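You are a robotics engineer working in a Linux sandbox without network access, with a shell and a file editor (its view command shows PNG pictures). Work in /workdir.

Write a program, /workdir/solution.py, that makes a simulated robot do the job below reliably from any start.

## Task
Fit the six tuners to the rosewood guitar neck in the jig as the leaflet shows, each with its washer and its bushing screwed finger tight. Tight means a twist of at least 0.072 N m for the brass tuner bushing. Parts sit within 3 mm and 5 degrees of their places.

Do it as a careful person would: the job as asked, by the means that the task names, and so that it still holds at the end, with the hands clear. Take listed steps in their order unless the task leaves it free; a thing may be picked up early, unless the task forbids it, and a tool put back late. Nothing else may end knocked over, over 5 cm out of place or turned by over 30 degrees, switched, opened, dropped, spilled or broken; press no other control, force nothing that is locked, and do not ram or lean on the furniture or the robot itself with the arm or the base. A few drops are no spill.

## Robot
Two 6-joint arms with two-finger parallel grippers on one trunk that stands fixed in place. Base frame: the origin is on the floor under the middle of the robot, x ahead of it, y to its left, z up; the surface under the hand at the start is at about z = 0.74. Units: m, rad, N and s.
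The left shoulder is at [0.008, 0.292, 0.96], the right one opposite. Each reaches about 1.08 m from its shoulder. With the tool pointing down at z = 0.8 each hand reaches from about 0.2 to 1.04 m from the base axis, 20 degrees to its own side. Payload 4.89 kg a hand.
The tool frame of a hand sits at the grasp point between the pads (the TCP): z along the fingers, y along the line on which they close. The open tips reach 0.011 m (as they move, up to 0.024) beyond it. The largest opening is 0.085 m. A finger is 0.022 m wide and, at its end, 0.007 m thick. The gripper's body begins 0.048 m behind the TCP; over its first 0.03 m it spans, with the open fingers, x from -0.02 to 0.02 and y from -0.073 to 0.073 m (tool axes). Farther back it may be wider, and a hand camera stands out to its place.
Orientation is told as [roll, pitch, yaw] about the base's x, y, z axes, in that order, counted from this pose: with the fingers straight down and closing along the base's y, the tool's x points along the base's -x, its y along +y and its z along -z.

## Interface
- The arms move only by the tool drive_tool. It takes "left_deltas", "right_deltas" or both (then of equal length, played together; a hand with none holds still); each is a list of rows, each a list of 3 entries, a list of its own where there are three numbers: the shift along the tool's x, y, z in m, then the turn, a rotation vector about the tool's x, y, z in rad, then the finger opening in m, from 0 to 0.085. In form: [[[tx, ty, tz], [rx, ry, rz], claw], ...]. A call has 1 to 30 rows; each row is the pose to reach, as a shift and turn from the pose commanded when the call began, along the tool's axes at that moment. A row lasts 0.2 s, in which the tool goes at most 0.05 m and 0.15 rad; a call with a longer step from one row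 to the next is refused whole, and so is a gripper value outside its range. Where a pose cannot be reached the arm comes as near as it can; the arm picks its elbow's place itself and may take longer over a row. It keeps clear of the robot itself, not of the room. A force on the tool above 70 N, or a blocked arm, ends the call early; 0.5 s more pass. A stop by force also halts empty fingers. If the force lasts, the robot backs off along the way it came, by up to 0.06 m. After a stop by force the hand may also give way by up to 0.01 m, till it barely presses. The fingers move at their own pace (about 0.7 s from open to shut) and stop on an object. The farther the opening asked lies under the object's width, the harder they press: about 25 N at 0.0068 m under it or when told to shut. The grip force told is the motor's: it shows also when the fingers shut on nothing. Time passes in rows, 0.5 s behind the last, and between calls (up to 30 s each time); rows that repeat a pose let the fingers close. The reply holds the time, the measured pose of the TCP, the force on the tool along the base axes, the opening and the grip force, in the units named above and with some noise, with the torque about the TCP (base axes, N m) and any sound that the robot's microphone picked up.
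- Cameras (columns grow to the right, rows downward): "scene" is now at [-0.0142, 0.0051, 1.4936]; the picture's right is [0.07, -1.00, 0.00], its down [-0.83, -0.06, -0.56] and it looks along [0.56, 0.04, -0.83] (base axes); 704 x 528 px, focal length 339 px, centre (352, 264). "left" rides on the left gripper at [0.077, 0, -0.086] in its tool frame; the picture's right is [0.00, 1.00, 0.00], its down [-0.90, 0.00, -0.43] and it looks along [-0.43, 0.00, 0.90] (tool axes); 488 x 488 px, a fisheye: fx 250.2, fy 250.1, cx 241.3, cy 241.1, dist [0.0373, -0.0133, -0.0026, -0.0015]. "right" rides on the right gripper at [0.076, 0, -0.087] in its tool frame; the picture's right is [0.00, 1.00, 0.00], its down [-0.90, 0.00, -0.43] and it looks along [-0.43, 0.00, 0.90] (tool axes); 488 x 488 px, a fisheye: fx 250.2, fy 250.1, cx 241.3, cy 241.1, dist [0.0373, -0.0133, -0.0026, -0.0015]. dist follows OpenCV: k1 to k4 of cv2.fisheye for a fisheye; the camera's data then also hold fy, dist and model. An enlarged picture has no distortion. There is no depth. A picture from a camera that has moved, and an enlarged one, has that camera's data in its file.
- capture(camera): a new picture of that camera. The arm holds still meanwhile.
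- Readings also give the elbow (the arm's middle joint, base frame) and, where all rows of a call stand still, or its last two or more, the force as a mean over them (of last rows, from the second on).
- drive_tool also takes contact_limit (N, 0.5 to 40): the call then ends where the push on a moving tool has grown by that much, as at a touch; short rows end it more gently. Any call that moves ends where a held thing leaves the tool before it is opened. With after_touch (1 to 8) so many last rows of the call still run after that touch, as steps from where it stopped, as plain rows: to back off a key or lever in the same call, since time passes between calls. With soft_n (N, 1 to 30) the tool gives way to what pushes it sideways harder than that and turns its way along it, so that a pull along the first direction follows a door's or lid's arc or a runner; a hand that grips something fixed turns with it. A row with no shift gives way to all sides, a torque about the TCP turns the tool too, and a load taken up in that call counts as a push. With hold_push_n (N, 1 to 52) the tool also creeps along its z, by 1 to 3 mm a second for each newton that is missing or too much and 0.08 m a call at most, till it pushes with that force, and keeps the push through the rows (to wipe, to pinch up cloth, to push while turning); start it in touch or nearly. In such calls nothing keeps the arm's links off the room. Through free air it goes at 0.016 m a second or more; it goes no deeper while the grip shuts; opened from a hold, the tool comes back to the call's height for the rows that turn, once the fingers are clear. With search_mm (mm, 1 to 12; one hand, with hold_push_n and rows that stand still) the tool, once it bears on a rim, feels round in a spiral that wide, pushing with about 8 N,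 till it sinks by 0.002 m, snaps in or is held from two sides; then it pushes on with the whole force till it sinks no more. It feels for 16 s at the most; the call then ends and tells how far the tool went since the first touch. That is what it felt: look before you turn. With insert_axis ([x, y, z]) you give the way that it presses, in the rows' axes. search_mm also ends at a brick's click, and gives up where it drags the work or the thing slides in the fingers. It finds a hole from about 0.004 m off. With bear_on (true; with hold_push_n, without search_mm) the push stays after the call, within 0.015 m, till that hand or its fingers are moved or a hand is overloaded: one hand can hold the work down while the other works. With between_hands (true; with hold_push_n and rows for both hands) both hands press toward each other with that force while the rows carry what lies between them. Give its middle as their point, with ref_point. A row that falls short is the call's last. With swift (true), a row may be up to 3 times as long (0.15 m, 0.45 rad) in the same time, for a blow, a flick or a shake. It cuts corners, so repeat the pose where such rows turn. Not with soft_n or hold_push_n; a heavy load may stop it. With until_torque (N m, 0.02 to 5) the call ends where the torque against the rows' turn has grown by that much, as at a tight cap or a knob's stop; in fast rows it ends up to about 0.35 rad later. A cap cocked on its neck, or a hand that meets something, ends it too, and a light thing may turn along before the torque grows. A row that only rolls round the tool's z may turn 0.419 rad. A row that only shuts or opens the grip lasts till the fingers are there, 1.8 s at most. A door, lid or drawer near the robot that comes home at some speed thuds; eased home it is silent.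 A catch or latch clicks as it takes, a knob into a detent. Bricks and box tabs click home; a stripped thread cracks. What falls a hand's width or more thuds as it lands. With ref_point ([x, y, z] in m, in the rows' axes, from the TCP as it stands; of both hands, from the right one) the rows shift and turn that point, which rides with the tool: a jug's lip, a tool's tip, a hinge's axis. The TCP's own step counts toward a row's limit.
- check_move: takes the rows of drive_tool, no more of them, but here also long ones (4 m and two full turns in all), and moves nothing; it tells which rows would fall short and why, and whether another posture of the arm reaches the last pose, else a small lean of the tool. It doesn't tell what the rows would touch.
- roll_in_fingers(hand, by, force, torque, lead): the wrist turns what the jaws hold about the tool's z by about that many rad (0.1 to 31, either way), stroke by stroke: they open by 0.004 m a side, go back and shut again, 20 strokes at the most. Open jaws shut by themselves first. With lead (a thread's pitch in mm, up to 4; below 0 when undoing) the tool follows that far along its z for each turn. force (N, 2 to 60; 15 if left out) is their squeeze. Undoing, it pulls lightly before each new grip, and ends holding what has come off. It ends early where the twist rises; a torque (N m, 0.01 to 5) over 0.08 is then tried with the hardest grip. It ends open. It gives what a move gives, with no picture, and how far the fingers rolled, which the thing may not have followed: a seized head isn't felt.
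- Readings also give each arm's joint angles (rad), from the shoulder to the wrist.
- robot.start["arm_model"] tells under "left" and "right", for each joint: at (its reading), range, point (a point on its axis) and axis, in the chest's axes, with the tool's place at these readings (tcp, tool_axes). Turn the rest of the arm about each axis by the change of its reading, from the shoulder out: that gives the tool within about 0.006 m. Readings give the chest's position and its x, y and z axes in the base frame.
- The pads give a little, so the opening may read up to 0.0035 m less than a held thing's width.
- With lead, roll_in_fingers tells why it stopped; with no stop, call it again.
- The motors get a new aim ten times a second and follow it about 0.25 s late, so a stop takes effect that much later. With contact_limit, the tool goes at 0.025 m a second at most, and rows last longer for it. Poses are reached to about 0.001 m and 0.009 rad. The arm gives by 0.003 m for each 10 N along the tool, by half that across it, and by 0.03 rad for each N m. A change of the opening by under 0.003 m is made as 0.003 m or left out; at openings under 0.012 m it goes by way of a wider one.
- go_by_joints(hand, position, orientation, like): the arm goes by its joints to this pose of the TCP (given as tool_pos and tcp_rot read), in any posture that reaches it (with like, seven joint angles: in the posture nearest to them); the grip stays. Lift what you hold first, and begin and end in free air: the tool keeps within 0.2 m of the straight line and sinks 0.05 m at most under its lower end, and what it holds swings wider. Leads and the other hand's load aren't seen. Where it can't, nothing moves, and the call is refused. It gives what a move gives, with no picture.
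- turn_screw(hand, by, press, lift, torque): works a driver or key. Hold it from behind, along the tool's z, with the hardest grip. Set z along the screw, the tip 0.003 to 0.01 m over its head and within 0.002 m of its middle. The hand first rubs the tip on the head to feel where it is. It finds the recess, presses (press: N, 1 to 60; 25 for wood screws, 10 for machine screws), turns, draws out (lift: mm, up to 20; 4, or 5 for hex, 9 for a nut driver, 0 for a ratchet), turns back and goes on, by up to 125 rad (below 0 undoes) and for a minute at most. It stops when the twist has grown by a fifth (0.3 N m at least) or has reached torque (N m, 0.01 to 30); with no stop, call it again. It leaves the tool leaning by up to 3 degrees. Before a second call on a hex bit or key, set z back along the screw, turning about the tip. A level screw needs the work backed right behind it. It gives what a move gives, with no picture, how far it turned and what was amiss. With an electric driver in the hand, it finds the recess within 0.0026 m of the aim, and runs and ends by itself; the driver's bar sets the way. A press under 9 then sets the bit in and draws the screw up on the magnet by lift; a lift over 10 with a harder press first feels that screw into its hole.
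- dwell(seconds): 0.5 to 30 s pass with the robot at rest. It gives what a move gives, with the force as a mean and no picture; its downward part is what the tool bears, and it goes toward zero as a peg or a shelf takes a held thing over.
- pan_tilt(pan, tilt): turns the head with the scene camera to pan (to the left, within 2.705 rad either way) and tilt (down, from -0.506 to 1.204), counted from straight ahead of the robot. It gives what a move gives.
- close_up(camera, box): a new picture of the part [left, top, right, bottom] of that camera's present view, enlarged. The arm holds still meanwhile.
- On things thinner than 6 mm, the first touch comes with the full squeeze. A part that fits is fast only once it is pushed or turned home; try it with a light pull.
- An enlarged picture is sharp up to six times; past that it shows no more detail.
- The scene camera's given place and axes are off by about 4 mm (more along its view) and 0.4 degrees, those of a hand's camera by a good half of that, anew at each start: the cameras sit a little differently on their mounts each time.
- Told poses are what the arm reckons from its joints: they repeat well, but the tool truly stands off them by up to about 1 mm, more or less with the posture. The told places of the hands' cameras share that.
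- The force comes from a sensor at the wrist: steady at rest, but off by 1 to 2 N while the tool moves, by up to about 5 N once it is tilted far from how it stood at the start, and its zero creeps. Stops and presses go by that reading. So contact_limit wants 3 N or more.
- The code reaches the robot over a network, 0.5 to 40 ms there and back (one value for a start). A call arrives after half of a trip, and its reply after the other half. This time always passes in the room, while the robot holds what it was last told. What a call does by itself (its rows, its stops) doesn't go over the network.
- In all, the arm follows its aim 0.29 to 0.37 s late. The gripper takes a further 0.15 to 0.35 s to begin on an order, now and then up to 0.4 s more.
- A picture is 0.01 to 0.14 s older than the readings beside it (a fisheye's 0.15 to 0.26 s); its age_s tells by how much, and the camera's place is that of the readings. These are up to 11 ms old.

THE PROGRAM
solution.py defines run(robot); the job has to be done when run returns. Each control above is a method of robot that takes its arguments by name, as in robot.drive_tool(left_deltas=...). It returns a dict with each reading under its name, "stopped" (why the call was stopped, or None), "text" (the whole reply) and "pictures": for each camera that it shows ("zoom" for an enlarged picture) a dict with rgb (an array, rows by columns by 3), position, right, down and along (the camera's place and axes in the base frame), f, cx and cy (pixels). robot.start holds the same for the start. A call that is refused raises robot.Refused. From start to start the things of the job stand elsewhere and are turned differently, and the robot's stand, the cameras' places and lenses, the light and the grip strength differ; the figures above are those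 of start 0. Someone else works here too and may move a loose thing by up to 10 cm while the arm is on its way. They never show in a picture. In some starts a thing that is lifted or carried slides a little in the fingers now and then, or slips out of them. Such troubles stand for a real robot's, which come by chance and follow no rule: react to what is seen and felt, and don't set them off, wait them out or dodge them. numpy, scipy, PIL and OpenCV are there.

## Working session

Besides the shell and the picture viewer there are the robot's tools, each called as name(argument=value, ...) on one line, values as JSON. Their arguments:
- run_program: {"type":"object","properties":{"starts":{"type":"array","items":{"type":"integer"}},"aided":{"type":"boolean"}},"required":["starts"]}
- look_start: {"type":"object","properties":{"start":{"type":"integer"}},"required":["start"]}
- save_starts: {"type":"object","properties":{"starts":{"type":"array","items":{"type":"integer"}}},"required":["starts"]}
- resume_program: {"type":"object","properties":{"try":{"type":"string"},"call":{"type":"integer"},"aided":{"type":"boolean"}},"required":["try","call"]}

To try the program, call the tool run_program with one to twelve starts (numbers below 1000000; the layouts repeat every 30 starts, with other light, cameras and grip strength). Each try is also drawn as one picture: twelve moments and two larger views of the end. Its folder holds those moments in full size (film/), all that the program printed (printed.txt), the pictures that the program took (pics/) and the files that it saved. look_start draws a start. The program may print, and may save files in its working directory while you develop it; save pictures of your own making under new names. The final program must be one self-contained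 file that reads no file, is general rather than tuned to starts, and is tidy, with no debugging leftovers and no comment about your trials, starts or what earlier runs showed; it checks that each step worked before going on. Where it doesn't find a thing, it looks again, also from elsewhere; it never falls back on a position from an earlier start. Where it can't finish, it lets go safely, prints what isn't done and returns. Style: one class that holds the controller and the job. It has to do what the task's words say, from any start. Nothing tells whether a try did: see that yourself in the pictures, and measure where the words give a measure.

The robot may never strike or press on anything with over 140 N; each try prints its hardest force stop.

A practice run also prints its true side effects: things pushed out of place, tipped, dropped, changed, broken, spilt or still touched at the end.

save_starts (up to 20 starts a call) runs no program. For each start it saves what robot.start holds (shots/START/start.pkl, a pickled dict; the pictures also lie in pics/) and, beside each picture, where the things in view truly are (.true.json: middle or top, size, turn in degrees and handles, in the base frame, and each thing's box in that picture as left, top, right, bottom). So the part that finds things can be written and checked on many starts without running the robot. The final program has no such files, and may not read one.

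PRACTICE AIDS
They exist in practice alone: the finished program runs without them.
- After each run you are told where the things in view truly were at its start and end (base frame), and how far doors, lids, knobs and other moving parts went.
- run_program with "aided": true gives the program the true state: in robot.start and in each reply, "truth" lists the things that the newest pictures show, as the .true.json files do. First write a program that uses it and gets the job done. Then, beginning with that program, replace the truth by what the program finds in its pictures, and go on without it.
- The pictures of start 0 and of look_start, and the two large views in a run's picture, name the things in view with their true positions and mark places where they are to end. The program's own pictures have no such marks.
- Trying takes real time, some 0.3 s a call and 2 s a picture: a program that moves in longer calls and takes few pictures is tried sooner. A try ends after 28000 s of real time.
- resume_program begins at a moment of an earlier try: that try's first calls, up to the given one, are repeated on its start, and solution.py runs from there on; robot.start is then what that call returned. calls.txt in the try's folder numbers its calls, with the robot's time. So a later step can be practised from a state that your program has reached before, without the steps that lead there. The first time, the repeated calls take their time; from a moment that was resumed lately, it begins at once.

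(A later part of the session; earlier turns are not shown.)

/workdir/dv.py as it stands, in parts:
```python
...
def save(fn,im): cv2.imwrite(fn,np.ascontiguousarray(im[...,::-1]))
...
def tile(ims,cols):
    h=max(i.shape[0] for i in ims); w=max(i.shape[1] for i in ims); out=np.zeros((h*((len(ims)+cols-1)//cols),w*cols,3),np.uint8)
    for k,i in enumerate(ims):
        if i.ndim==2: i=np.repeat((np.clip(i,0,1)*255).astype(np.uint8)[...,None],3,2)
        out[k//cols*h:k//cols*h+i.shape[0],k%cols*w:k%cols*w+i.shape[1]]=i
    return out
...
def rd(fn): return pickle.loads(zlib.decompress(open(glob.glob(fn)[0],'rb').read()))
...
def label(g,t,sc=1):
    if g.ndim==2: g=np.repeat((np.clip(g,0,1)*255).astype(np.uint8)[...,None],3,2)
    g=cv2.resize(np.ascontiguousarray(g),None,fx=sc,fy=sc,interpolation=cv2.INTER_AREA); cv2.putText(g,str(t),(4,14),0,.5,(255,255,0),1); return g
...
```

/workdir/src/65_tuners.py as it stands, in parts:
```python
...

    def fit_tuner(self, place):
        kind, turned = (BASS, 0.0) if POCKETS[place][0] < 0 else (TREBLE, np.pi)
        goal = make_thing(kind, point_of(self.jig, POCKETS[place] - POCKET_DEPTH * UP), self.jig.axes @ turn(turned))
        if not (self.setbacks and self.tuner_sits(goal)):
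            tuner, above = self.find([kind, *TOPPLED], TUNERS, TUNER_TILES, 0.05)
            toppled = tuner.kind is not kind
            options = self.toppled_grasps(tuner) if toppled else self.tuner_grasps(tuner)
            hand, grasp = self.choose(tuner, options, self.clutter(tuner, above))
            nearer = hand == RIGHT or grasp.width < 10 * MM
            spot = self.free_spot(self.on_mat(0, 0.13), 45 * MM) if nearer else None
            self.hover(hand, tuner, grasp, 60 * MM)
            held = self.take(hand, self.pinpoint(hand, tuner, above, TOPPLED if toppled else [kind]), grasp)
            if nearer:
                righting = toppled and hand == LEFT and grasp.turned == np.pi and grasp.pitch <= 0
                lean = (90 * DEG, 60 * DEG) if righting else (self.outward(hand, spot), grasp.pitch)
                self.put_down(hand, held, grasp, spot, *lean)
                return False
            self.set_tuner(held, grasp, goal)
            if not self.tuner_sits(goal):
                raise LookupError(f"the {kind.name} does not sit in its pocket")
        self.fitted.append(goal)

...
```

```bash
cd /workdir && cat devtail.py; cat tr.sh ev.sh dm.py dv.py leant.py; ls runs | tail -15; python3 leant.py 33
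```

```text
# ======================================================== development harness
import pickle, base64, zlib, os, time, traceback
np.set_printoptions(precision=4, suppress=True, linewidth=200)
_trace = open('trace.txt', 'w')
def _say(*a): print(*a, file=_trace, flush=True)
os.makedirs('dbg', exist_ok=True)
_count = [0]
def _dump(o): return zlib.compress(pickle.dumps(o), 1)
_fit = fit_outlines
def fit_outlines(images, scene, guess, spread, reaches, **k):
    x, shares = _fit(images, scene, guess, spread, reaches, **k)
    ims = {}
    for view, parts, hiding in scene(x):
        im = ims.setdefault(id(view.rgb), view.rgb.copy())
        a, b, s, n = outline(view, parts, hiding, 4); uv = project(view, np.vstack(parts))
        for u, v in np.round(uv[a] + (uv[b] - uv[a]) * s[:, None]).astype(int):
            if 0 <= u < im.shape[1] and 0 <= v < im.shape[0]: im[v, u] = (255, 0, 255)
    _count[0] += 1
    cv2.imwrite(f'dbg/{_calls[0]:04d}_{_count[0]}.jpg', np.hstack(list(ims.values()))[..., ::-1], [1, 92])
    _say(f'   fit {_calls[0]:04d}_{_count[0]}', np.round((x - np.array(guess)) * 1000, 2), np.round(shares, 2))
    return x, shares
_calls = [0]
class Dev(TunerFitter):
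    def call(self, name, **a):
        _calls[0] += 1
        r = super().call(name, **a)
        o = {k: v for k, v in a.items() if 'deltas' not in k and k != 'box'}
        line = f'{_calls[0]} {self.now["clock"]} {name} {o or ""}'
        for h in (LEFT, RIGHT):
            if name != 'check_move' and (h + '_deltas' in a or a.get('hand') == h):
                n = self.now
                line += f' {h[0]} {np.round(self.pose(h) * 1000, 1)} w{n[h + "_width"] * 1000:.1f} g{n[h + "_finger_force"]} F{n[h + "_wrist_force"]} M{n[h + "_moment"]}'
        extra = [l for l in r['text'].split('\n') if not l.startswith(('clock', 'left_', 'right_', 'chest', 'head pan', 'left joints', 'right joints'))]
        if name not in ('close_up', 'capture'): line += ' | ' + ' '.join(extra)[:430].replace('the force on the tool changed by as much as was asked; the commanded pose now lies on the row\'s line, as far along as the tool got', 'TOUCH')
        _say(line)
        if name == 'close_up' and r.get('truth'): _say('T', [(t['name'][-7:], t['centre'], t['yaw'], t['tilt'], t['foot_top_z']) for t in r['truth'] if ('bushing' in t['name'] or 'washer' in t['name']) and t['centre'][2] > .78])
        return r
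    def look(self, *a):
        v = super().look(*a)
        open(f'dbg/{_calls[0]:04d}.view', 'wb').write(_dump(v))
        return v
    def note(self, *a): _say('>>', *a)
    def keep(self, name, *o): open(f'dbg/{name}.pkl', 'wb').write(_dump(o))
    def checkpoint(self, name):
        st = {k: v for k, v in vars(self).items() if k not in ('robot', 'now')}
        st['lens'] = {h: {**l, 'rgb': np.zeros((l['rgb'].shape[0], 0))} for h, l in self.lens.items()}
        f = open(f'dbg/{_calls[0]:04d}.state', 'wb'); p = _P(f); p.dump((st, _calls[0])); f.close()
        _say('== checkpoint', _calls[0], name)
_KINDS = {v.name: v for v in list(globals().values()) if isinstance(v, SimpleNamespace) and hasattr(v, 'tint')}
for _n, _k in enumerate(TOPPLED): _k.name += str(_n); _KINDS[_k.name] = _k
class _P(pickle.Pickler):
    def persistent_id(self, o): return o.name if isinstance(o, SimpleNamespace) and hasattr(o, 'tint') else None
class _U(pickle.Unpickler):
    def persistent_load(self, n): return _KINDS[n]
def run(robot):
    import io
    if _STATE:
        job = Dev.__new__(Dev); st, _calls[0] = _U(io.BytesIO(base64.b64decode(_STATE))).load()
        vars(job).update(staging=None, setbacks=0, dice=np.random.default_rng(0)); vars(job).update(st); job.robot = robot; job.now = robot.start
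        if 'left_tool_pos' not in job.now: job.now = robot.dwell(seconds=0.5)
    else: job = Dev(robot)
    try: _MAIN(job)
    except Exception: _say(traceback.format_exc()); raise
def _MAIN(job): job.work()
#!/bin/bash
# tr.sh run start from to : compact trace
f=$(ls -d runs/$(printf %03d $1)_start$2 runs/$(printf %03d $1)_start$2_* 2>/dev/null | head -1)/trace.txt
awk -v a=$3 -v b=$4 '/^[0-9]+ [0-9.]+ /{n=$1} n>=a&&n<=b' $f | grep -v 'check_move  | every' | sed -E 's/ drive_tool//; s/ +/ /g; s/np\.float64\(([^)]*)\)/\1/g; s/\{.camera.: .(left|right).\}/\1/; s/\{.contact_limit.: ([0-9.]+)\}/CL\1/; s/stopped in row [0-9]+ \((left|right) hand\): //; s/\| $//' | cut -c1-${5:-200}
#!/bin/bash
# ev.sh run start from to [width]: events only, each with the number of the last call
f=$(ls -d runs/$(printf %03d $1)_start$2 runs/$(printf %03d $1)_start$2_* 2>/dev/null | head -1)/trace.txt
awk -v a=$3 -v b=$4 '/^[0-9]+ [0-9.]+ /{n=$1} n>=a&&n<=b&&/^(>>|==|   fit|Trace)/{print n, $0}' $f | sed -E 's/np\.float64\(([^)]*)\)/\1/g; s/ +/ /g; s/([0-9]\.[0-9]{2})[0-9]{3,}/\1/g; s/ tuner//g' | cut -c1-${5:-160}
"""dm.py run start cols scale calls... : montage of debug fits/views"""
from dv import *
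run,s,cols,sc=int(sys.argv[1]),sys.argv[2],int(sys.argv[3]),float(sys.argv[4]); ims=[]
d=sorted(glob.glob(f'runs/{run:03d}_start{s}/dbg')+glob.glob(f'runs/{run:03d}_start{s}_*/dbg'))[0]
for c in sys.argv[5:]:
    if c.endswith('v'): got=[rd(f'{d}/{int(c[:-1]):04d}.view').rgb]
    else:
        fs=sorted(glob.glob(f'{d}/{int(c):04d}_*.jpg'),key=lambda f:int(f.split('_')[-1][:-4]))
        if fs: im=cv2.imread(fs[-1])[...,::-1]; got=[im[:,k:k+488] for k in range(0,im.shape[1],488)]
        else: got=[rd(f'{d}/{int(c):04d}.view').rgb]
    for g in got:
        g=cv2.resize(np.ascontiguousarray(g),None,fx=sc,fy=sc,interpolation=cv2.INTER_AREA); cv2.putText(g,c,(4,14),0,.5,(255,255,0),1); ims.append(g)
save('v/a.png',tile(ims,cols))
import pickle,glob,json,sys,os
for _f in sorted(glob.glob('/workdir/src/[0-4]*.py')): exec(open(_f).read())
np.set_printoptions(precision=4,suppress=True,linewidth=170)
def load(run,s='*'): return pickle.load(open(glob.glob(f'runs/{run:03d}_start{s}/log.pkl')[0],'rb'))
def save(fn,im): cv2.imwrite(fn,np.ascontiguousarray(im[...,::-1]))
def draw(view,parts,hiding=[],k=1,im=None,col=(255,0,255)):
    if im is None: im=cv2.resize(view.rgb,None,fx=k,fy=k,interpolation=cv2.INTER_CUBIC)
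    a,b,s,n=outline(view,parts,hiding,3); uv=project(view,np.vstack(parts)); P=uv[a]+(uv[b]-uv[a])*s[:,None]
    for p in (P+.5)*k-.5:
        x,y=int(round(p[0])),int(round(p[1]))
        if 0<=x<im.shape[1] and 0<=y<im.shape[0]: im[y:y+(k>1)+1,x:x+(k>1)+1]=col
    return im
def tile(ims,cols):
    h=max(i.shape[0] for i in ims); w=max(i.shape[1] for i in ims); out=np.zeros((h*((len(ims)+cols-1)//cols),w*cols,3),np.uint8)
    for k,i in enumerate(ims):
        if i.ndim==2: i=np.repeat((np.clip(i,0,1)*255).astype(np.uint8)[...,None],3,2)
        out[k//cols*h:k//cols*h+i.shape[0],k%cols*w:k%cols*w+i.shape[1]]=i
    return out
import zlib
def rd(fn): return pickle.loads(zlib.decompress(open(glob.glob(fn)[0],'rb').read()))
def view(run,s,call): return rd(f'runs/{run:03d}_start{s}*/dbg/{call:04d}.view')
def truth(s):
    th={}
    for f in glob.glob(f'shots/{s%30}/pics/*.true.json'):
        for t in json.load(open(f))['things']: th[(t['name'],tuple(t['centre']))]=t
    return list(th.values())
def true_tuners(s):
    out=[]
    for t in truth(s):
        if 'side tuner' in t['name']:
            bass='bass' in t['name']; A=turn(np.radians(t['yaw']+(90 if bass else 270)))
            out.append(make_thing(BASS if bass else TREBLE,np.r_[t['centre'][:2],.749]-A@[-.0107,-.0014 if bass else .0014,0],A))
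    return out
def matcol(v):
    red,blue,rgb=colours(v,1.2); g=(red<-.1)&(blue<0.1)&(rgb[...,1]>40)
    return np.array([np.median(red[g]),np.median(blue[g])]) if g.mean()>.05 else None
_G={}
def wb(run,s,call):
    if (run,s) not in _G: _G[run,s]=white_balance(rd(sorted(glob.glob(f'runs/{run:03d}_start{s}/dbg/*.view'))[0]))
    v=rd(f'runs/{run:03d}_start{s}/dbg/{call:04d}.view'); v.rgb=np.minimum(v.rgb*_G[run,s],255).astype(np.uint8); return v
def calls(run,s): return [int(os.path.basename(f)[:4]) for f in sorted(glob.glob(f'runs/{run:03d}_start{s}/dbg/*.view'))]
def label(g,t,sc=1):
    if g.ndim==2: g=np.repeat((np.clip(g,0,1)*255).astype(np.uint8)[...,None],3,2)
    g=cv2.resize(np.ascontiguousarray(g),None,fx=sc,fy=sc,interpolation=cv2.INTER_AREA); cv2.putText(g,str(t),(4,14),0,.5,(255,255,0),1); return g
def middle(v,z=.749):
    r=v.axes@np.r_[(np.array(v.rgb.shape[1::-1])/2-v.centre)/v.f,1]; return v.position+r*(z-v.position[2])/r[2]
import sys,glob,re,collections
for run in sys.argv[1:]:
  for f in sorted(glob.glob(f'runs/{int(run):03d}_start*/trace.txt')):
    L=[l for l in open(f) if re.match(r'\d+ [\d.]+ ',l)]
    pose={'l':None,'r':None}; groups=[]
    for l in L:
        for h,p in re.findall(r' ([lr]) \[([^\]]*)\]',l): pose[h]=np=[round(float(x)) for x in p.split()]
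        m=re.findall(r'the (\w+ [\w ]+?) (?:leant|struck|rammed|hit)[^,]*, up to (\d+) N',l)
        if m:
            n=int(l.split()[0])
            if groups and n-groups[-1][1]<12 and groups[-1][2]==m[0][0]: groups[-1][1]=n; groups[-1][3]=max(groups[-1][3],int(m[0][1]))
            else: groups.append([n,n,m[0][0],int(m[0][1]),dict(pose)])
    for g in groups: print(f.split('/')[1],*g)
032_start6
032_start7
032_start9
033_start0
033_start10
033_start15
033_start2
033_start22
033_start24
033_start25
033_start26
033_start27
033_start28
033_start6
033_start9
033_start24 848 848 left wrist 6 {'l': [533, 296, 859, -710, 1133, -7], 'r': [380, -430, 1080, 0, 2, 0]}
033_start24 954 954 left wrist 11 {'l': [513, 344, 826, -693, 1311, -4], 'r': [380, -430, 1080, 0, 2, 0]}
```

```bash
cd /workdir && for s in 0 6 10 15; do echo == $s; cat runs/033_start$s/flat.txt; done
```

```text
== 0
exp [80] the left arm was stopped on its way
exp [116] the left arm was stopped on its way
exp [172] the left arm was stopped on its way
lost [np.float64(109.8)]
exp [249] the left arm was stopped on its way
== 6
exp [83] the left arm was stopped on its way
lost [np.float64(32.1)]
exp [160] the left arm was stopped on its way
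exp [196] the left arm was stopped on its way
== 10
exp [84] the left arm was stopped on its way
exp [121] the left arm was stopped on its way
exp [168] the left arm was stopped on its way
exp [215] the left arm was stopped on its way
lost [np.float64(21.4)]
== 15
exp [84] the left arm was stopped on its way
exp [121] the left arm was stopped on its way
exp [166] the left arm was stopped on its way
exp [211] the left arm was stopped on its way
lost [np.float64(108.7)]
```

```bash
cd /workdir && ./tr.sh 33 6 60 125 330
```

```text
60 59.3 l [ 493.9 0.7 859. -1575. -3. 0. ] w21.3 g0.1 F[-0.1, -0.5, 0.0] M[0.07, -0.02, -0.01] 
61 61.0 l [ 493.8 0.3 808.6 -1575. -2. 0. ] w21.3 g0.1 F[0.4, -0.3, 0.7] M[0.06, 0.05, 0.0] 
62 61.0 close_up left
T []
 fit 0062_3 [ 0.14 -0.27 -0.22 0. 0. 0.44 0.03 0.28] [1. 1. 1. 1.]
>> fits [('washer', 7.8, 1.0)]
 fit 0062_4 [ 0. -0. -0. 0. 0. 2.31 0. 0. ] [1. 1.]
63 61.9 l [ 493.8 0.5 807.7 -1566. -2. 0. ] w21.3 g0.1 F[0.6, -0.1, 0.3] M[0.02, 0.09, 0.01] 
64 64.8 CL3.0 l [ 493.8 0.4 778.1 -1566. -2. 0. ] w21.3 g0.1 F[0.5, -0.4, 0.0] M[0.05, 0.07, 0.0] 
65 66.0 l [ 493.8 0.4 778.1 -1566. -2. 0. ] w14.3 g29.3 F[0.5, -0.2, 0.0] M[0.01, 0.07, 0.0] 
66 67.3 l [ 493.8 0.4 778.1 -1566. -2. 0. ] w14.3 g29.0 F[0.8, -0.6, -0.1] M[0.07, 0.1, 0.0] 
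67 68.7 l [ 493.7 0.3 808.5 -1566. -2. 0. ] w14.3 g29.4 F[0.2, -0.8, -0.1] M[0.13, 0.03, -0.02] 
69 69.8 l [ 494. 0.2 858.7 -1566. -2. 0. ] w14.3 g28.6 F[-0.2, -0.2, -1.1] M[0.03, -0.02, -0.03] 
70 72.8 l [448. 83.2 859.5 -1. -2. 3. ] w14.3 g28.7 F[-0.1, -0.6, -0.4] M[0.11, -0.02, -0.02] 
71 74.5 l [448.1 83.2 785.6 -3. -2. 3. ] w14.3 g28.9 F[-0.1, -0.2, 0.0] M[0.04, 0.0, 0.01] 
72 76.8 CL3.0 l [448.2 83.2 773.6 -3. -2. 3. ] w14.3 g28.8 F[-0.6, -0.7, 1.3] M[0.1, -0.11, 0.0] | TOUCH
73 78.1 l [448.2 83.2 773.6 5. -2. 4. ] w21.6 g0.0 F[-0.5, -0.9, 0.2] M[0.14, -0.08, 0.01] 
74 79.3 l [448.2 83.2 773.6 5. -2. 4. ] w21.6 g0.1 F[-0.3, -0.9, 0.0] M[0.14, -0.05, 0.02] 
75 80.4 l [447.6 83.2 803.4 5. -2. 4. ] w21.6 g0.1 F[-0.7, -0.2, 0.8] M[0.04, -0.09, -0.03] 
77 81.8 l [449.1 83.2 798.2 5. -2. 4. ] w40.5 g0.1 F[0.4, 0.1, 0.4] M[-0.01, 0.06, 0.0] 
78 81.8 close_up left
T []
 fit 0078_5 [-0.16 0. -0. -0. 0. -0. 0. 0. ] [1. 1.]
80 83.4 l [448.4 83.9 780.7 -2. 5. -2. ] w3.2 g0.1 F[-0.1, -0.2, 0.1] M[0.02, 0.0, -0.02] 
81 85.8 CL3.0 l [448.3 83.6 774.8 -2. 5. -2. ] w0.0 g7.3 F[0.0, -0.7, 0.8] M[0.12, 0.01, -0.01] | TOUCH
82 87.8 {'hold_push_n': 3} l [429.5 83.8 774.5 -1. 0. -2. ] w0.0 g19.1 F[-0.4, 0.3, 2.2] M[0.01, 0.01, 0.01] 
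83 88.9 l [429.9 83.8 784.3 -1. 2. -2. ] w1.9 g0.0 F[-0.5, 0.7, -0.5] M[-0.09, -0.05, -0.04] | the held thing left the tool; the commanded pose is now the measured one
84 90.4 l [429.9 84.4 859.1 -1. 0. -4. ] w1.9 g0.0 F[-0.4, -0.5, -0.7] M[0.08, -0.05, -0.01] 
87 93.1 l [ 494.7 39.9 982.3 -716. 138. -3. ] w1.9 g0.0 F[-0.2, -0.1, -0.1] M[0.03, -0.04, -0.03] 
88 93.1 close_up left
T []
91 94.8 l [ 536.2 -92.6 858.4 -819. 147. 0. ] w1.9 g0.2 F[0.2, -0.6, 0.3] M[0.07, 0.01, -0.02] 
92 96.3 l [ 536.4 -92.4 852.2 -817. 143. -2. ] w1.9 g0.0 F[0.1, 0.0, 0.3] M[0.01, 0.02, -0.02] 
93 96.3 close_up left
T []
>> grasps left [(0.0, 270, 0, 0), (0.2, 90, 0, 0), (1.9, 285, 0, 0), (2.0, 75, 0, 0)]
96 97.3 l [ 536.4 -92.1 859. -817. 143. -2. ] w1.9 g0.1 F[-0.4, -0.6, -0.1] M[0.1, -0.06, -0.06] 
97 99.3 l [ 493.6 -44.4 858.9 -1571. -3. 5. ] w20.8 g0.2 F[0.1, -0.2, 0.0] M[0.05, 0.03, -0.01] 
98 101.0 l [ 493.7 -44.2 808.3 -1571. -2. 5. ] w20.8 g0.0 F[0.4, 0.1, 0.4] M[0.0, 0.06, 0.0] 
99 101.0 close_up left
T []
 fit 0099_6 [ 0.1 -0.23 -0.22 0. 0. 6.59 -0.36 0.09] [1. 1. 1. 1.]
>> fits [('washer', 7.8, 1.0)]
 fit 0099_7 [ 0. -0. -0. 0. 0. 0.28 0. 0. ] [1. 1.]
100 101.9 l [ 494.7 -44.2 807.5 -1569. -2. 5. ] w20.8 g0.0 F[0.0, -0.5, 0.4] M[0.1, 0.0, -0.01] 
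101 104.8 CL3.0 l [ 494.3 -44.4 777.6 -1571. -2. 3. ] w20.8 g0.2 F[0.1, -0.1, 0.3] M[0.02, 0.02, 0.01] 
102 106.0 l [ 494.3 -44.4 777.6 -1571. -2. 3. ] w14.3 g28.8 F[-0.2, 0.1, 0.5] M[0.0, -0.01, 0.01] 
103 107.3 l [ 494.3 -44.4 777.6 -1571. -2. 3. ] w14.3 g28.9 F[-0.1, 0.0, 0.5] M[0.01, 0.0, 0.01] 
104 108.7 l [ 494.1 -44.3 807.4 -1571. -2. 3. ] w14.3 g28.9 F[-0.1, -0.2, -0.7] M[0.04, -0.02, -0.01] 
106 109.8 l [ 494.3 -44.3 858.2 -1571. -2. 3. ] w14.3 g28.7 F[0.0, -0.1, -0.2] M[0.01, 0.01, -0.02] 
107 112.8 l [460.3 53. 858.9 -7. -2. 5. ] w14.3 g29.1 F[0.3, -1.0, -0.2] M[0.14, 0.04, 0.0] 
108 114.5 l [459.5 53.5 785.6 -7. -2. 5. ] w14.3 g29.3 F[0.5, -0.6, 0.8] M[0.1, 0.06, 0.0] 
109 116.8 CL3.0 l [459.5 53.5 773.7 -7. -2. 5. ] w14.3 g28.6 F[0.1, -1.0, 1.0] M[0.12, 0.0, 0.0] | TOUCH
110 118.0 l [459.5 53.5 773.8 2. -2. 5. ] w21.6 g0.1 F[0.0, -1.0, 0.8] M[0.15, 0.0, 0.0] 
111 119.3 l [459.5 53.5 773.8 2. -2. 5. ] w21.6 g0.1 F[-0.1, -1.1, 1.0] M[0.16, -0.01, 0.01] 
112 120.3 l [459.6 53.3 803.5 2. -2. 4. ] w21.6 g0.1 F[0.0, 0.0, -0.3] M[-0.01, 0.0, 0.0] 
114 121.8 l [459.6 53.2 798.1 2. -2. -4. ] w40.5 g0.1 F[0.9, -0.5, 0.2] M[0.08, 0.14, 0.0] 
115 121.8 close_up left
T []
 fit 0115_8 [ 0.08 -0.13 -0. -0. 0. -0. 0. 0. ] [1. 1.]
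117 123.3 l [459.3 53.3 781.2 0. -2. -4. ] w3.2 g0.2 F[0.4, -0.2, -0.2] M[0.04, 0.05, 0.0] 
118 125.7 CL3.0 l [459.8 53.1 774.9 2. -2. -4. ] w2.7 g0.0 F[-0.4, -0.2, 0.7] M[0.02, -0.07, 0.01] | TOUCH
119 128.2 {'hold_push_n': 3} l [432.3 53.5 773.3 0. -2. -5. ] w2.7 g0.1 F[0.8, -1.2, 2.7] M[0.07, 0.13, -0.01] 
120 129.6 l [432. 53.7 787.4 2. -2. -4. ] w3.2 g0.1 F[0.0, -0.4, -0.9] M[0.07, 0.0, -0.02] 
122 131.1 l [432.3 53.7 797.4 1. -2. 5. ] w40.0 g0.1 F[0.1, -0.4, -0.2] M[0.07, 0.02, -0.02] 
123 131.1 close_up left
T []
```

```bash
cd /workdir && ./tr.sh 33 6 123 200 230 | grep -v "^T \[\]" | head -90; python3 dm.py 33 6 4 0.6 78 115 123 131 139 
```

```text
123 131.1 close_up left
126 132.2 l [432.3 53.9 858.1 2. 3. 2. ] w40.0 g0.1 F[0.8, -0.3, -0.3] M[0.02, 0.11, -0.01] 
127 134.9 l [ 495.2 38.6 980.7 -718. 143. 0. ] w40.0 g0.1 F[-0.4, 0.7, 0.3] M[-0.1, -0.06, -0.01] 
128 134.9 close_up left
131 136.8 l [ 534. -138.8 858. -867. 146. 0. ] w40.0 g0.2 F[0.1, 0.2, 0.3] M[-0.04, 0.02, 0.0] 
132 138.3 l [ 535. -138.5 851.6 -866. 143. 0. ] w40.0 g0.0 F[0.4, -0.1, 0.4] M[0.01, 0.04, 0.01] 
133 138.3 close_up left
>> grasps left [(0.0, 270, 0, 0), (0.3, 90, 0, 0), (2.1, 270, 15, -6), (2.4, 90, 15, -6)]
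136 139.3 l [ 534.9 -138.5 858.7 -868. 143. 0. ] w40.0 g0.0 F[0.4, -0.7, 0.0] M[0.09, 0.06, -0.03] 
137 141.3 l [ 493.6 -88.1 858.5 -1573. -4. 2. ] w21.3 g0.1 F[0.3, -0.6, 0.7] M[0.09, 0.05, 0.0] 
138 143.0 l [ 493.9 -87.3 807.9 -1571. -4. 2. ] w21.3 g0.0 F[0.4, 0.2, 0.2] M[-0.03, 0.05, 0.01] 
139 143.0 close_up left
 fit 0139_9 [ 0.27 0.06 -0.22 0. 0. 1.25 -0.04 -0.04] [1. 1. 1. 1.]
>> fits [('washer', 7.8, 1.0)]
 fit 0139_10 [-0. -0. -0. 0. -0. 1.61 0. 0. ] [1. 1.]
140 143.9 l [ 494. -88.6 808. -1571. -4. 2. ] w21.3 g0.0 F[0.3, -0.1, 0.1] M[0.02, 0.05, 0.02] 
141 146.8 CL3.0 l [ 494.1 -88.4 778.1 -1571. -4. 2. ] w21.3 g0.1 F[-0.3, -0.1, -0.2] M[0.01, -0.04, 0.01] 
142 148.0 l [ 494.1 -88.3 778.1 -1571. -4. 2. ] w14.3 g28.6 F[-0.4, 0.0, -0.4] M[0.0, -0.06, 0.01] 
143 149.3 l [ 494.1 -88.3 778.1 -1571. -4. 2. ] w14.3 g29.0 F[-0.5, 0.0, -0.2] M[-0.01, -0.07, 0.01] 
144 150.7 l [ 494.1 -88.4 807.9 -1571. 3. -5. ] w14.3 g28.7 F[1.2, -0.1, -1.1] M[0.02, 0.17, 0.0] 
146 151.8 l [ 493.8 -88.1 859.1 -1571. 3. -5. ] w14.3 g28.7 F[-0.1, -0.1, -0.4] M[0.01, -0.02, 0.0] 
147 154.9 l [455.2 114.2 859.2 0. 0. 1. ] w14.3 g28.8 F[-0.6, -0.2, -0.6] M[0.04, -0.07, -0.01] 
148 156.5 l [455.6 114.3 785.5 -2. 0. 1. ] w14.3 g28.5 F[-0.4, 0.0, 0.4] M[0.01, -0.05, 0.02] 
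149 158.8 CL3.0 l [455.3 114.1 773.3 -2. 0. 1. ] w14.3 g29.1 F[0.1, -0.4, 0.6] M[0.07, 0.01, 0.0] | TOUCH
150 160.7 l [455.3 114.1 773.3 -2. 0. 1. ] w21.6 g0.1 F[0.0, -0.5, 0.3] M[0.08, 0.01, 0.0] 
151 161.9 l [455.3 114.1 773.3 -2. 0. 1. ] w21.6 g0.1 F[0.0, -0.8, 0.4] M[0.12, 0.02, 0.0] 
152 163.0 l [455.4 114.2 803.2 -2. 0. 1. ] w21.6 g0.1 F[1.0, -0.2, -1.0] M[0.03, 0.15, 0.01] 
154 164.4 l [454.6 114.9 798.4 -2. 0. 1. ] w40.5 g0.0 F[0.5, -0.7, -0.3] M[0.1, 0.06, 0.0] 
155 164.4 close_up left
 fit 0155_11 [ 0.01 0.13 -0. -0. 0. -0. 0. 0. ] [1. 1.]
157 166.0 l [455.8 112.8 781.4 -2. 0. 1. ] w3.2 g0.1 F[0.3, -0.4, 0.4] M[0.07, 0.05, 0.01] 
158 168.4 CL3.0 l [455.5 112.7 774.6 -2. 0. 1. ] w0.0 g8.1 F[0.4, -0.6, -0.2] M[0.08, 0.06, 0.02] | TOUCH
159 170.8 {'hold_push_n': 6} l [432.6 112.5 780.1 5. -3. -2. ] w0.0 g19.2 F[2.5, 1.2, 11.8] M[0.09, 0.1, -0.02] 
160 172.0 l [430.3 113.2 790.6 5. 2. -1. ] w1.9 g0.0 F[0.0, -0.6, -1.0] M[0.1, 0.01, -0.02] | the held thing left the tool; the commanded pose is now the measured one
161 173.5 l [430.1 113.3 858.6 5. 0. -1. ] w1.9 g0.0 F[-0.4, -0.6, -0.4] M[0.1, -0.05, 0.0] 
164 176.2 l [ 494.8 39.2 981.9 -716. 138. 3. ] w1.9 g0.0 F[0.0, 0.0, 0.1] M[0.0, -0.02, 0.0] 
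165 176.2 close_up left
168 178.3 l [ 532.5 -184.4 859. -906. 141. -2. ] w1.9 g0.0 F[0.1, -0.1, -0.7] M[0.02, 0.01, 0.0] 
169 179.8 l [ 532. -184.3 851.7 -904. 138. -2. ] w1.9 g0.0 F[0.1, -0.8, 0.1] M[0.11, 0.01, -0.01] 
170 179.8 close_up left
172 182.9 r [ 719.5 -349.5 1080. 0. -2. -3. ] w85.3 g0.1 F[-0.5, -0.1, -0.2] M[0.01, -0.06, 0.01] 
>> grasps left [(0.0, 270, 0, 0), (0.4, 90, 0, 0), (1.9, 285, 0, 0), (2.1, 270, 15, -6)]
175 183.9 l [ 532. -184.2 859. -904. 138. -2. ] w1.9 g0.1 F[-0.5, -0.8, 0.0] M[0.12, -0.06, -0.05] 
176 185.7 l [ 488.9 -131.5 859. -1574. -3. 0. ] w20.8 g0.0 F[0.1, -0.4, -0.5] M[0.09, 0.01, 0.0] 
177 187.4 l [ 489. -131.7 808.6 -1572. -4. 0. ] w20.8 g0.0 F[0.3, -0.2, 0.3] M[0.02, 0.04, 0.01] 
178 187.4 close_up left
 fit 0178_12 [ 0.3 -0.33 -0.48 0. 0. 18.52 -0.29 0.37] [1. 1. 1. 1.]
>> fits [('washer', 14.1, 1.0)]
179 188.3 l [ 488.8 -131.6 814.4 -1555. 5. 0. ] w20.8 g0.1 F[0.1, 0.3, -0.6] M[-0.04, 0.02, 0.0] 
180 191.2 CL3.0 l [ 489. -131.7 784.3 -1555. 5. 0. ] w20.8 g0.1 F[0.2, -0.2, 0.3] M[0.02, 0.03, 0.01] 
181 192.4 l [ 489. -131.7 784.3 -1555. 5. 0. ] w14.3 g29.1 F[0.1, -0.2, 0.3] M[0.03, 0.02, 0.01] 
182 193.7 l [ 489. -131.7 784.3 -1555. 5. 0. ] w14.3 g28.8 F[0.3, 0.0, 0.4] M[0.0, 0.05, 0.01] 
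183 195.1 l [ 489. -131.7 814.9 -1555. 5. 0. ] w14.3 g29.0 F[0.3, -0.1, -1.1] M[0.03, 0.05, -0.01] 
185 196.2 l [ 488.8 -131.6 859.3 -1555. 5. 0. ] w14.3 g28.8 F[-0.1, -0.3, -0.2] M[0.05, 0.0, -0.01] 
186 199.2 l [472.7 92.9 859.4 0. 3. 0. ] w14.3 g28.5 F[0.8, -1.1, 0.7] M[0.18, 0.11, 0.0] 
187 200.9 l [472. 93.3 786.4 0. 2. 4. ] w14.3 g28.9 F[0.6, -0.1, 0.2] M[0.01, 0.09, 0.01] 
188 202.5 CL3.0 l [472.6 93.2 780.1 -0. 2. 4. ] w14.3 g29.3 F[-0.8, -0.4, 3.2] M[0.07, 0.03, 0.0] | TOUCH
189 203.8 l [472.4 93.1 780.2 -2. 2. 4. ] w21.6 g0.0 F[-0.3, -0.9, 0.4] M[0.12, -0.05, 0.01] 
190 205.0 l [472.5 93.2 780.1 -2. 2. 4. ] w21.6 g0.1 F[0.0, -0.7, -0.1] M[0.1, 0.0, 0.01] 
191 206.1 l [471.8 93.5 809.9 -2. 2. 4. ] w21.6 g0.1 F[0.6, 0.1, -0.3] M[-0.02, 0.08, -0.02] 
193 207.5 l [473.2 93.3 798.3 -2. 2. 4. ] w40.5 g0.0 F[0.4, -0.3, 0.3] M[0.05, 0.06, 0.0] 
194 207.5 close_up left
 fit 0194_13 [-0.32 0.15 0. 0. -0. -0. 0. 0. ] [0.73 0.83]
196 209.7 l [479.9 93.9 781.6 -2. 0. -4. ] w0.0 g17.5 F[0.2, 0.2, 0.4] M[-0.03, 0.03, 0.0] | the held thing left the tool; the commanded pose is now the measured one
197 211.8 l [480.1 94. 859.2 -2. 0. -2. ] w1.9 g0.0 F[0.6, -0.4, -0.7] M[0.06, 0.09, 0.0] 
200 214.5 l [ 494.4 39.1 981.6 -715. 138. 5. ] w1.9 g0.0 F[-0.2, -0.1, -0.8] M[0.03, -0.02, -0.02] Traceback (most recent call last):
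  File "/workdir/dm.py", line 10, in <module>
    else: got=[rd(f'{d}/{int(c):04d}.view').rgb]
               ~~^^^^^^^^^^^^^^^^^^^^^^^^^^
  File "/workdir/dv.py", line 20, in rd
    def rd(fn): return pickle.loads(zlib.decompress(open(glob.glob(fn)[0],'rb').read()))
                                                         ~~~~~~~~~~~~~^^^
IndexError: list index out of range
```

```bash
cd /workdir && python3 dm.py 33 6 4 0.7 78 115 123 128 155 165 194
```

```text
(no output)
```

View /workdir/v/a.png

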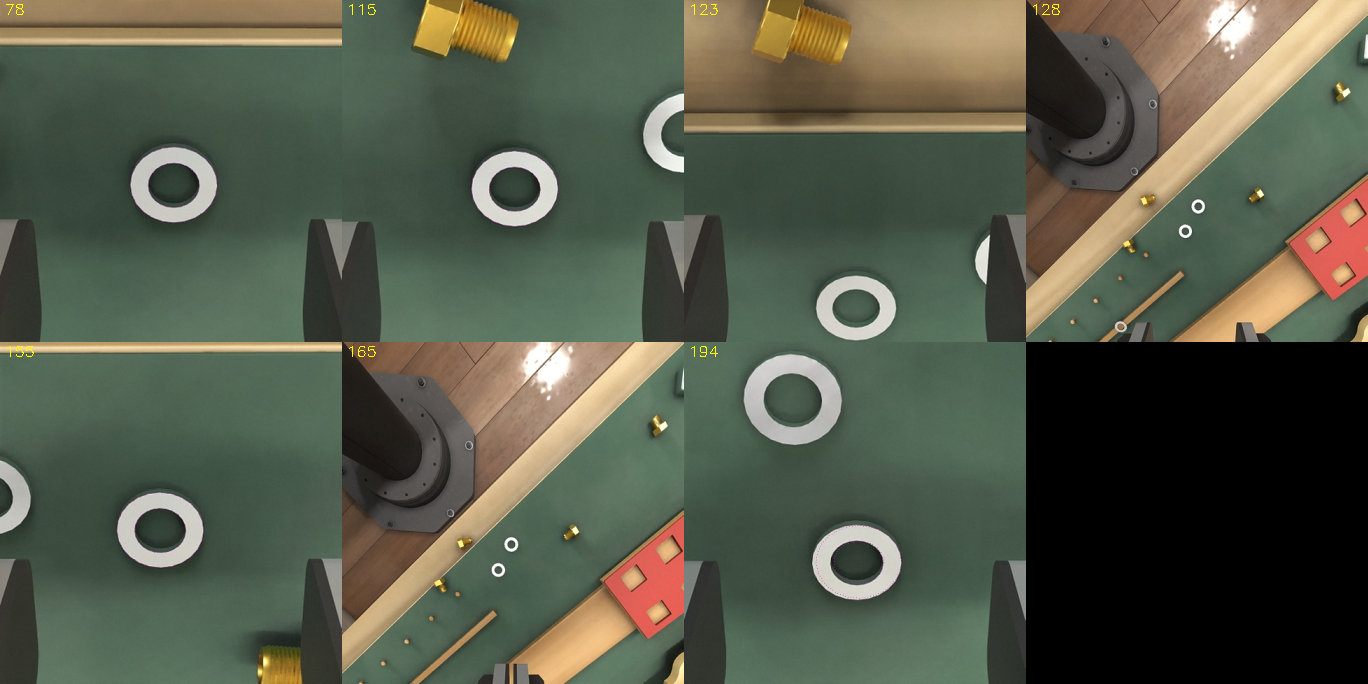

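```bash
cd /workdir && for s in 2 9 22 24 25 26 27 28; do echo == $s; cat runs/033_start$s/printed.txt | cut -c1-110 | tr '\n' ';' | sed 's/trouble //g; s/fit_tuner //g; s/the left arm was stopped on its way/STOP/g; s/the toppled tuner/TT/g'; echo; done
```

```text
== 2
exp [89] STOP;fitted 0 [129];dropped [159];[218] (1,) STOP;fitted 1 [285];exp [373] no loose bass tuner is to be seen;[404] (2,) STOP;fitted 2 [515];dropped [545];[563] (3,) STOP;[617] (3,) STOP;[680] (3,) the treble tuner has moved;fitted 3 [783];exp [810] STOP;fitted 4 [877];exp [912] STOP;fitted 5 [994];
== 9
dropped [94];fitted 0 [132];dropped [182];fitted 1 [258];dropped [309];fitted 2 [348];dropped [382];[407] (3,) STOP;fitted 3 [479];dropped [517];[532] (4,) TT0 has moved;[590] (4,) the fingers do not hold the part;[638] (4,) TT4 has moved;fitted 4 [791];exp [853] no loose treble tuner is to be seen;[875] (5,) TT4 has moved;[983] (5,) TT4 has moved;[1074] (5,) no loose treble tuner is to be seen;[1183] (5,) no loose treble tuner is to be seen;[1251] (5,) TT4 has moved;[1339] (5,) TT4 has moved;FAILED 5 TT4 has moved;
== 22
dropped [93];fitted 0 [132];dropped [167];[189] (1,) the fingers do not hold the part;fitted 1 [287];dropped [325];[379] (2,) STOP;[458] (2,) STOP;fitted 2 [543];dropped [578];fitted 3 [648];exp [685] STOP;fitted 4 [727];dropped [771];fitted 5 [844];
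== 24
dropped [93];fitted 0 [133];dropped [168];[183] (1,) TT0 has moved;[227] (1,) TT0 has moved;[273] (1,) TT0 has moved;[327] (1,) TT0 has moved;fitted 1 [443];exp [541] no loose bass tuner is to be seen;[561] (2,) TT0 has moved;[607] (2,) TT0 has moved;[645] (2,) TT0 has moved;[703] (2,) TT0 has moved;[763] (2,) TT0 has moved;[817] (2,) TT0 has moved;FAILED 2 TT0 has moved;dropped [852];fitted 3 [923];dropped [957];fitted 4 [995];dropped [1040];[1065] (5,) TT0 has moved;[1113] (5,) the fingers do not hold the part;[1262] (5,) TT3 has moved;[1314] (5,) the fingers do not hold the part;[1463] (5,) no loose treble tuner is to be seen;[1592] (5,) no loose treble tuner is to be seen;[1727] (5,) no loose treble tuner is to be seen;[1843] (5,) TT3 has moved;FAILED 5 TT3 has moved;
== 25
dropped [92];fitted 0 [141];dropped [191];fitted 1 [267];exp [365] no loose bass tuner is to be seen;[460] (2,) TT1 has moved;[589] (2,) TT1 has moved;[741] (2,) no loose bass tuner is to be seen;[863] (2,) no loose bass tuner is to be seen;[995] (2,) no loose bass tuner is to be seen;[1129] (2,) no loose bass tuner is to be seen;FAILED 2 no loose bass tuner is to be seen;dropped [1175];fitted 3 [1214];exp [1244] STOP;fitted 4 [1300];dropped [1338];[1426] (5,) TT1 has moved;[1538] (5,) no loose treble tuner is to be seen;[1649] (5,) no loose treble tuner is to be seen;[1746] (5,) no loose treble tuner is to be seen;[1850] (5,) no loose treble tuner is to be seen;[1955] (5,) no loose treble tuner is to be seen;FAILED 5 no loose treble tuner is to be seen;
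== 26
dropped [93];fitted 0 [168];dropped [202];[229] (1,) STOP;fitted 1 [324];exp [420] no loose bass tuner is to be seen;fitted 2 [525];dropped [555];fitted 3 [628];dropped [662];fitted 4 [733];dropped [767];fitted 5 [839];
== 27
exp [78] the bass tuner has moved;fitted 0 [120];dropped [154];fitted 1 [228];dropped [267];[290] (2,) STOP;fitted 2 [387];dropped [418];fitted 3 [497];dropped [536];[558] (4,) STOP;fitted 4 [630];dropped [677];[692] (5,) TT4 has moved;[742] (5,) TT4 has moved;[806] (5,) TT4 has moved;[892] (5,) TT4 has moved;[960] (5,) TT4 has moved;[1040] (5,) TT4 has moved;FAILED 5 TT4 has moved;
== 28
dropped [93];[119] (0,) STOP;fitted 0 [266];dropped [323];fitted 1 [395];dropped [445];fitted 2 [519];dropped [553];fitted 3 [629];dropped [663];fitted 4 [734];dropped [784];fitted 5 [857];
```

```bash
cd /workdir && ./ev.sh 33 24 100 260 200 | grep -v "   fit\| fit "; ./ev.sh 33 9 820 960 200 | grep -v " fit "
```

```text
104 >> fits [('bass', 0.4, 0.93)]
116 >> held [-0.6878 -0.1839 29.7502] 1.0
120 >> depth [ 0.0438 0.1115 -0.355 ]
133 >> seated [-0.2183 0.6476 -0.5194] 0.72 0.75
138 >> seen [('treble', [0.25, 0.301, 0.749], 0.9), ('bass', [0.369, 0.305, 0.749], 0.89), ('toppled1', [0.427, 0.308, 0.749], 0.79), ('toppled1', [0.373, 0.278, 0.749], 0.64), ('bass', [0.228, 0.315,
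143 >> close [('bass', 0.96), ('treble', 0.29), ('toppled0', 0.2), ('toppled1', 0.17), ('toppled3', 0.2), ('toppled4', 0.11)]
143 >> grasps left [(0.4, 0, 0, 0), (1.6, 180, 0, 0), (1.9, 270, 0, 0), (2.5, 270, 20, 0)]
153 >> fits [('bass', 1.1, 0.9)]
168 == checkpoint 168 ('fit_tuner', (1,))
173 >> close [('bass', 0.28), ('treble', 0.11), ('toppled0', 0.82), ('toppled1', 0.48), ('toppled2', 0.43), ('toppled3', 0.66), ('toppled4', 0.56), ('toppled5', 0.49)]
173 >> grasps left [(0.0, 180, -20, 0), (1.3, 180, 0, 0), (10.0, 0, -20, 0), (11.1, 90, -20, 0)]
183 >> fits [('toppled1', -17.1, 0.2)]
183 >> TROUBLE the toppled0 has moved
184 == checkpoint 184 ('fit_tuner', (1,))
193 >> seated [0. 0. 0.] 0.0 0.0
198 >> seen [('toppled1', [0.335, 0.106, 0.777], 0.65)]
202 >> close [('bass', 0.18), ('treble', 0.2), ('toppled0', 0.27), ('toppled1', 0.17), ('toppled3', 0.3), ('toppled4', 0.34)]
206 >> seen [('treble', [0.25, 0.301, 0.749], 0.9), ('toppled1', [0.428, 0.307, 0.749], 0.83), ('toppled1', [0.41, 0.38, 0.749], 0.8), ('bass', [0.228, 0.316, 0.749], 0.64), ('toppled1', [0.181, 0.2, 
211 >> close [('bass', 0.17), ('treble', 0.13), ('toppled0', 0.19), ('toppled1', 0.18), ('toppled3', 0.18), ('toppled4', 0.25), ('toppled5', 0.18)]
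217 >> close [('treble', 0.13), ('toppled0', 0.77), ('toppled1', 0.34), ('toppled2', 0.4), ('toppled3', 0.64), ('toppled4', 0.54), ('toppled5', 0.25)]
217 >> grasps left [(1.9, 180, -20, 0), (2.3, 180, 0, 0), (11.2, 0, -20, 0), (12.0, 90, -20, 0)]
227 >> fits [('toppled1', -15.8, 0.16)]
227 >> TROUBLE the toppled0 has moved
228 == checkpoint 228 ('fit_tuner', (1,))
237 >> seated [0. 0. 0.] 0.0 0.0
242 >> seen [('toppled4', [0.335, 0.106, 0.777], 0.65), ('treble', [0.25, 0.301, 0.749], 0.9), ('bass', [0.228, 0.316, 0.749], 0.64), ('toppled1', [0.181, 0.2, 0.749], 0.57), ('treble', [0.18, 0.226, 
246 >> close [('bass', 0.26), ('treble', 0.21), ('toppled0', 0.25), ('toppled1', 0.23), ('toppled3', 0.32), ('toppled4', 0.37)]
251 >> close [('bass', 0.13), ('treble', 0.16), ('toppled1', 0.29), ('toppled4', 0.18)]
257 >> close []
823 >> close [('bass', 0.27), ('treble', 0.04), ('toppled1', 0.21), ('toppled4', 0.25)]
829 >> close [('toppled0', 0.34), ('toppled1', 0.39), ('toppled2', 0.31), ('toppled3', 0.34), ('toppled4', 0.52), ('toppled5', 0.25)]
835 >> close [('bass', 0.18), ('treble', 0.03), ('toppled1', 0.25), ('toppled4', 0.26)]
841 >> close []
847 >> close []
853 >> close [('bass', 0.24), ('toppled1', 0.23), ('toppled4', 0.4)]
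853 == checkpoint 853 ('fit_tuner', (5,))
858 >> seen [('toppled4', [0.302, 0.185, 0.749], 0.75), ('toppled1', [0.181, 0.2, 0.749], 0.59), ('treble', [0.18, 0.226, 0.749], 0.54)]
863 >> close [('toppled0', 0.26), ('toppled1', 0.29), ('toppled2', 0.39), ('toppled3', 0.26), ('toppled4', 0.51), ('toppled5', 0.32)]
863 >> grasps left [(0.0, 180, -20, 0), (1.3, 180, 0, 0), (10.0, 0, -20, 0), (10.0, 270, -20, 0)]
875 >> fits [('toppled1', -0.5, 0.23)]
875 >> TROUBLE the toppled4 has moved
876 == checkpoint 876 ('fit_tuner', (5,))
885 >> seated [-0.6407 0.9266 0.3289] 0.91 0.05
890 >> seen [('toppled4', [0.335, 0.107, 0.777], 0.65), ('toppled4', [0.335, 0.193, 0.777], 0.65), ('toppled4', [0.335, 0.15, 0.777], 0.64), ('toppled1', [0.438, 0.105, 0.777], 0.64), ('toppled4', [0.
894 >> close [('bass', 0.19), ('treble', 0.21), ('toppled1', 0.2), ('toppled4', 0.38)]
898 >> close [('bass', 0.2), ('treble', 0.19), ('toppled0', 0.24), ('toppled1', 0.24), ('toppled3', 0.24), ('toppled4', 0.4)]
902 >> close [('bass', 0.19), ('treble', 0.22), ('toppled1', 0.2), ('toppled4', 0.35)]
906 >> close [('bass', 0.2), ('treble', 0.14), ('toppled0', 0.22), ('toppled1', 0.25), ('toppled3', 0.24), ('toppled4', 0.17)]
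910 >> close [('bass', 0.2), ('treble', 0.17), ('toppled1', 0.32), ('toppled2', 0.18), ('toppled4', 0.21), ('toppled5', 0.19)]
915 >> close [('bass', 0.18), ('toppled4', 0.38)]
921 >> close []
926 >> seen [('toppled4', [0.302, 0.185, 0.749], 0.75), ('toppled1', [0.181, 0.201, 0.749], 0.58), ('treble', [0.18, 0.227, 0.749], 0.54)]
931 >> close [('toppled0', 0.26), ('toppled1', 0.26), ('toppled2', 0.35), ('toppled3', 0.27), ('toppled4', 0.49), ('toppled5', 0.29)]
937 >> close [('bass', 0.25), ('treble', 0.23), ('toppled1', 0.17), ('toppled4', 0.37)]
943 >> close []
948 >> seen []
952 >> seen [('toppled4', [0.182, 0.401, 0.749], 0.54)]
957 >> close []
```

```bash
cd /workdir && cat > m.py <<'E'
from dv import *
ims=[]
for a in sys.argv[3:]:
    r,s,c=map(int,a.split(':')); ims.append(label(rd(f'runs/{r:03d}_start{s}/dbg/{c:04d}.view').rgb,a,float(sys.argv[2])))
save('v/a.png',tile(ims,int(sys.argv[1])))
E
for p in "24 561" "24 1065" "25 460" "25 1426" "27 692" "9 532" "9 638" "24 1262" "27 78" "2 680"; do set -- $p; ./ev.sh 33 $1 $(($2-22)) $2 120 | grep "close\|fits" | tail -2 | sed "s/^/$1: /"; done
```

```text
24: 551 >> close [('treble', 0.13), ('toppled0', 0.73), ('toppled1', 0.35), ('toppled2', 0.36), ('toppled3', 0.66), ('topple
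24: 561 >> fits [('toppled1', -15.3, 0.18)]
24: 1055 >> close [('treble', 0.14), ('toppled0', 0.77), ('toppled1', 0.58), ('toppled2', 0.36), ('toppled3', 0.71), ('toppl
24: 1065 >> fits [('toppled1', -19.1, 0.2)]
25: 439 >> close [('toppled1', 0.54), ('toppled4', 0.38)]
25: 460 >> fits []
25: 1405 >> close [('toppled1', 0.54), ('toppled4', 0.42)]
25: 1426 >> fits []
27: 682 >> close [('toppled0', 0.37), ('toppled1', 0.12), ('toppled3', 0.35), ('toppled4', 0.72)]
27: 692 >> fits []
9: 522 >> close [('bass', 0.27), ('treble', 0.14), ('toppled0', 0.53), ('toppled1', 0.34), ('toppled2', 0.37), ('toppled3',
9: 532 >> fits []
9: 628 >> close [('toppled0', 0.32), ('toppled1', 0.32), ('toppled2', 0.39), ('toppled3', 0.31), ('toppled4', 0.52), ('topp
9: 638 >> fits [('toppled1', -0.2, 0.24)]
24: 1251 >> close [('bass', 0.27), ('treble', 0.18), ('toppled0', 0.37), ('toppled1', 0.24), ('toppled3', 0.51), ('toppled4'
24: 1262 >> fits [('toppled0', 0.2, 0.27)]
27: 68 >> close [('bass', 0.92), ('treble', 0.32), ('toppled0', 0.19), ('toppled1', 0.16), ('toppled2', 0.2), ('toppled3', 0
27: 78 >> fits []
2: 671 >> close [('bass', 0.38), ('treble', 0.93), ('toppled1', 0.17), ('toppled4', 0.12)]
2: 680 >> fits []
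```

```bash
cd /workdir && python3 m.py 5 0.56 33:24:173 33:24:183 33:24:551 33:24:561 33:24:1055 33:24:1065 33:25:439 33:25:460 33:25:1405 33:25:1426 33:27:682 33:27:692 33:9:522 33:9:532 33:9:628 33:9:638 33:24:1251 33:24:1262 33:9:863 33:9:875
```

```text
(no output)
```

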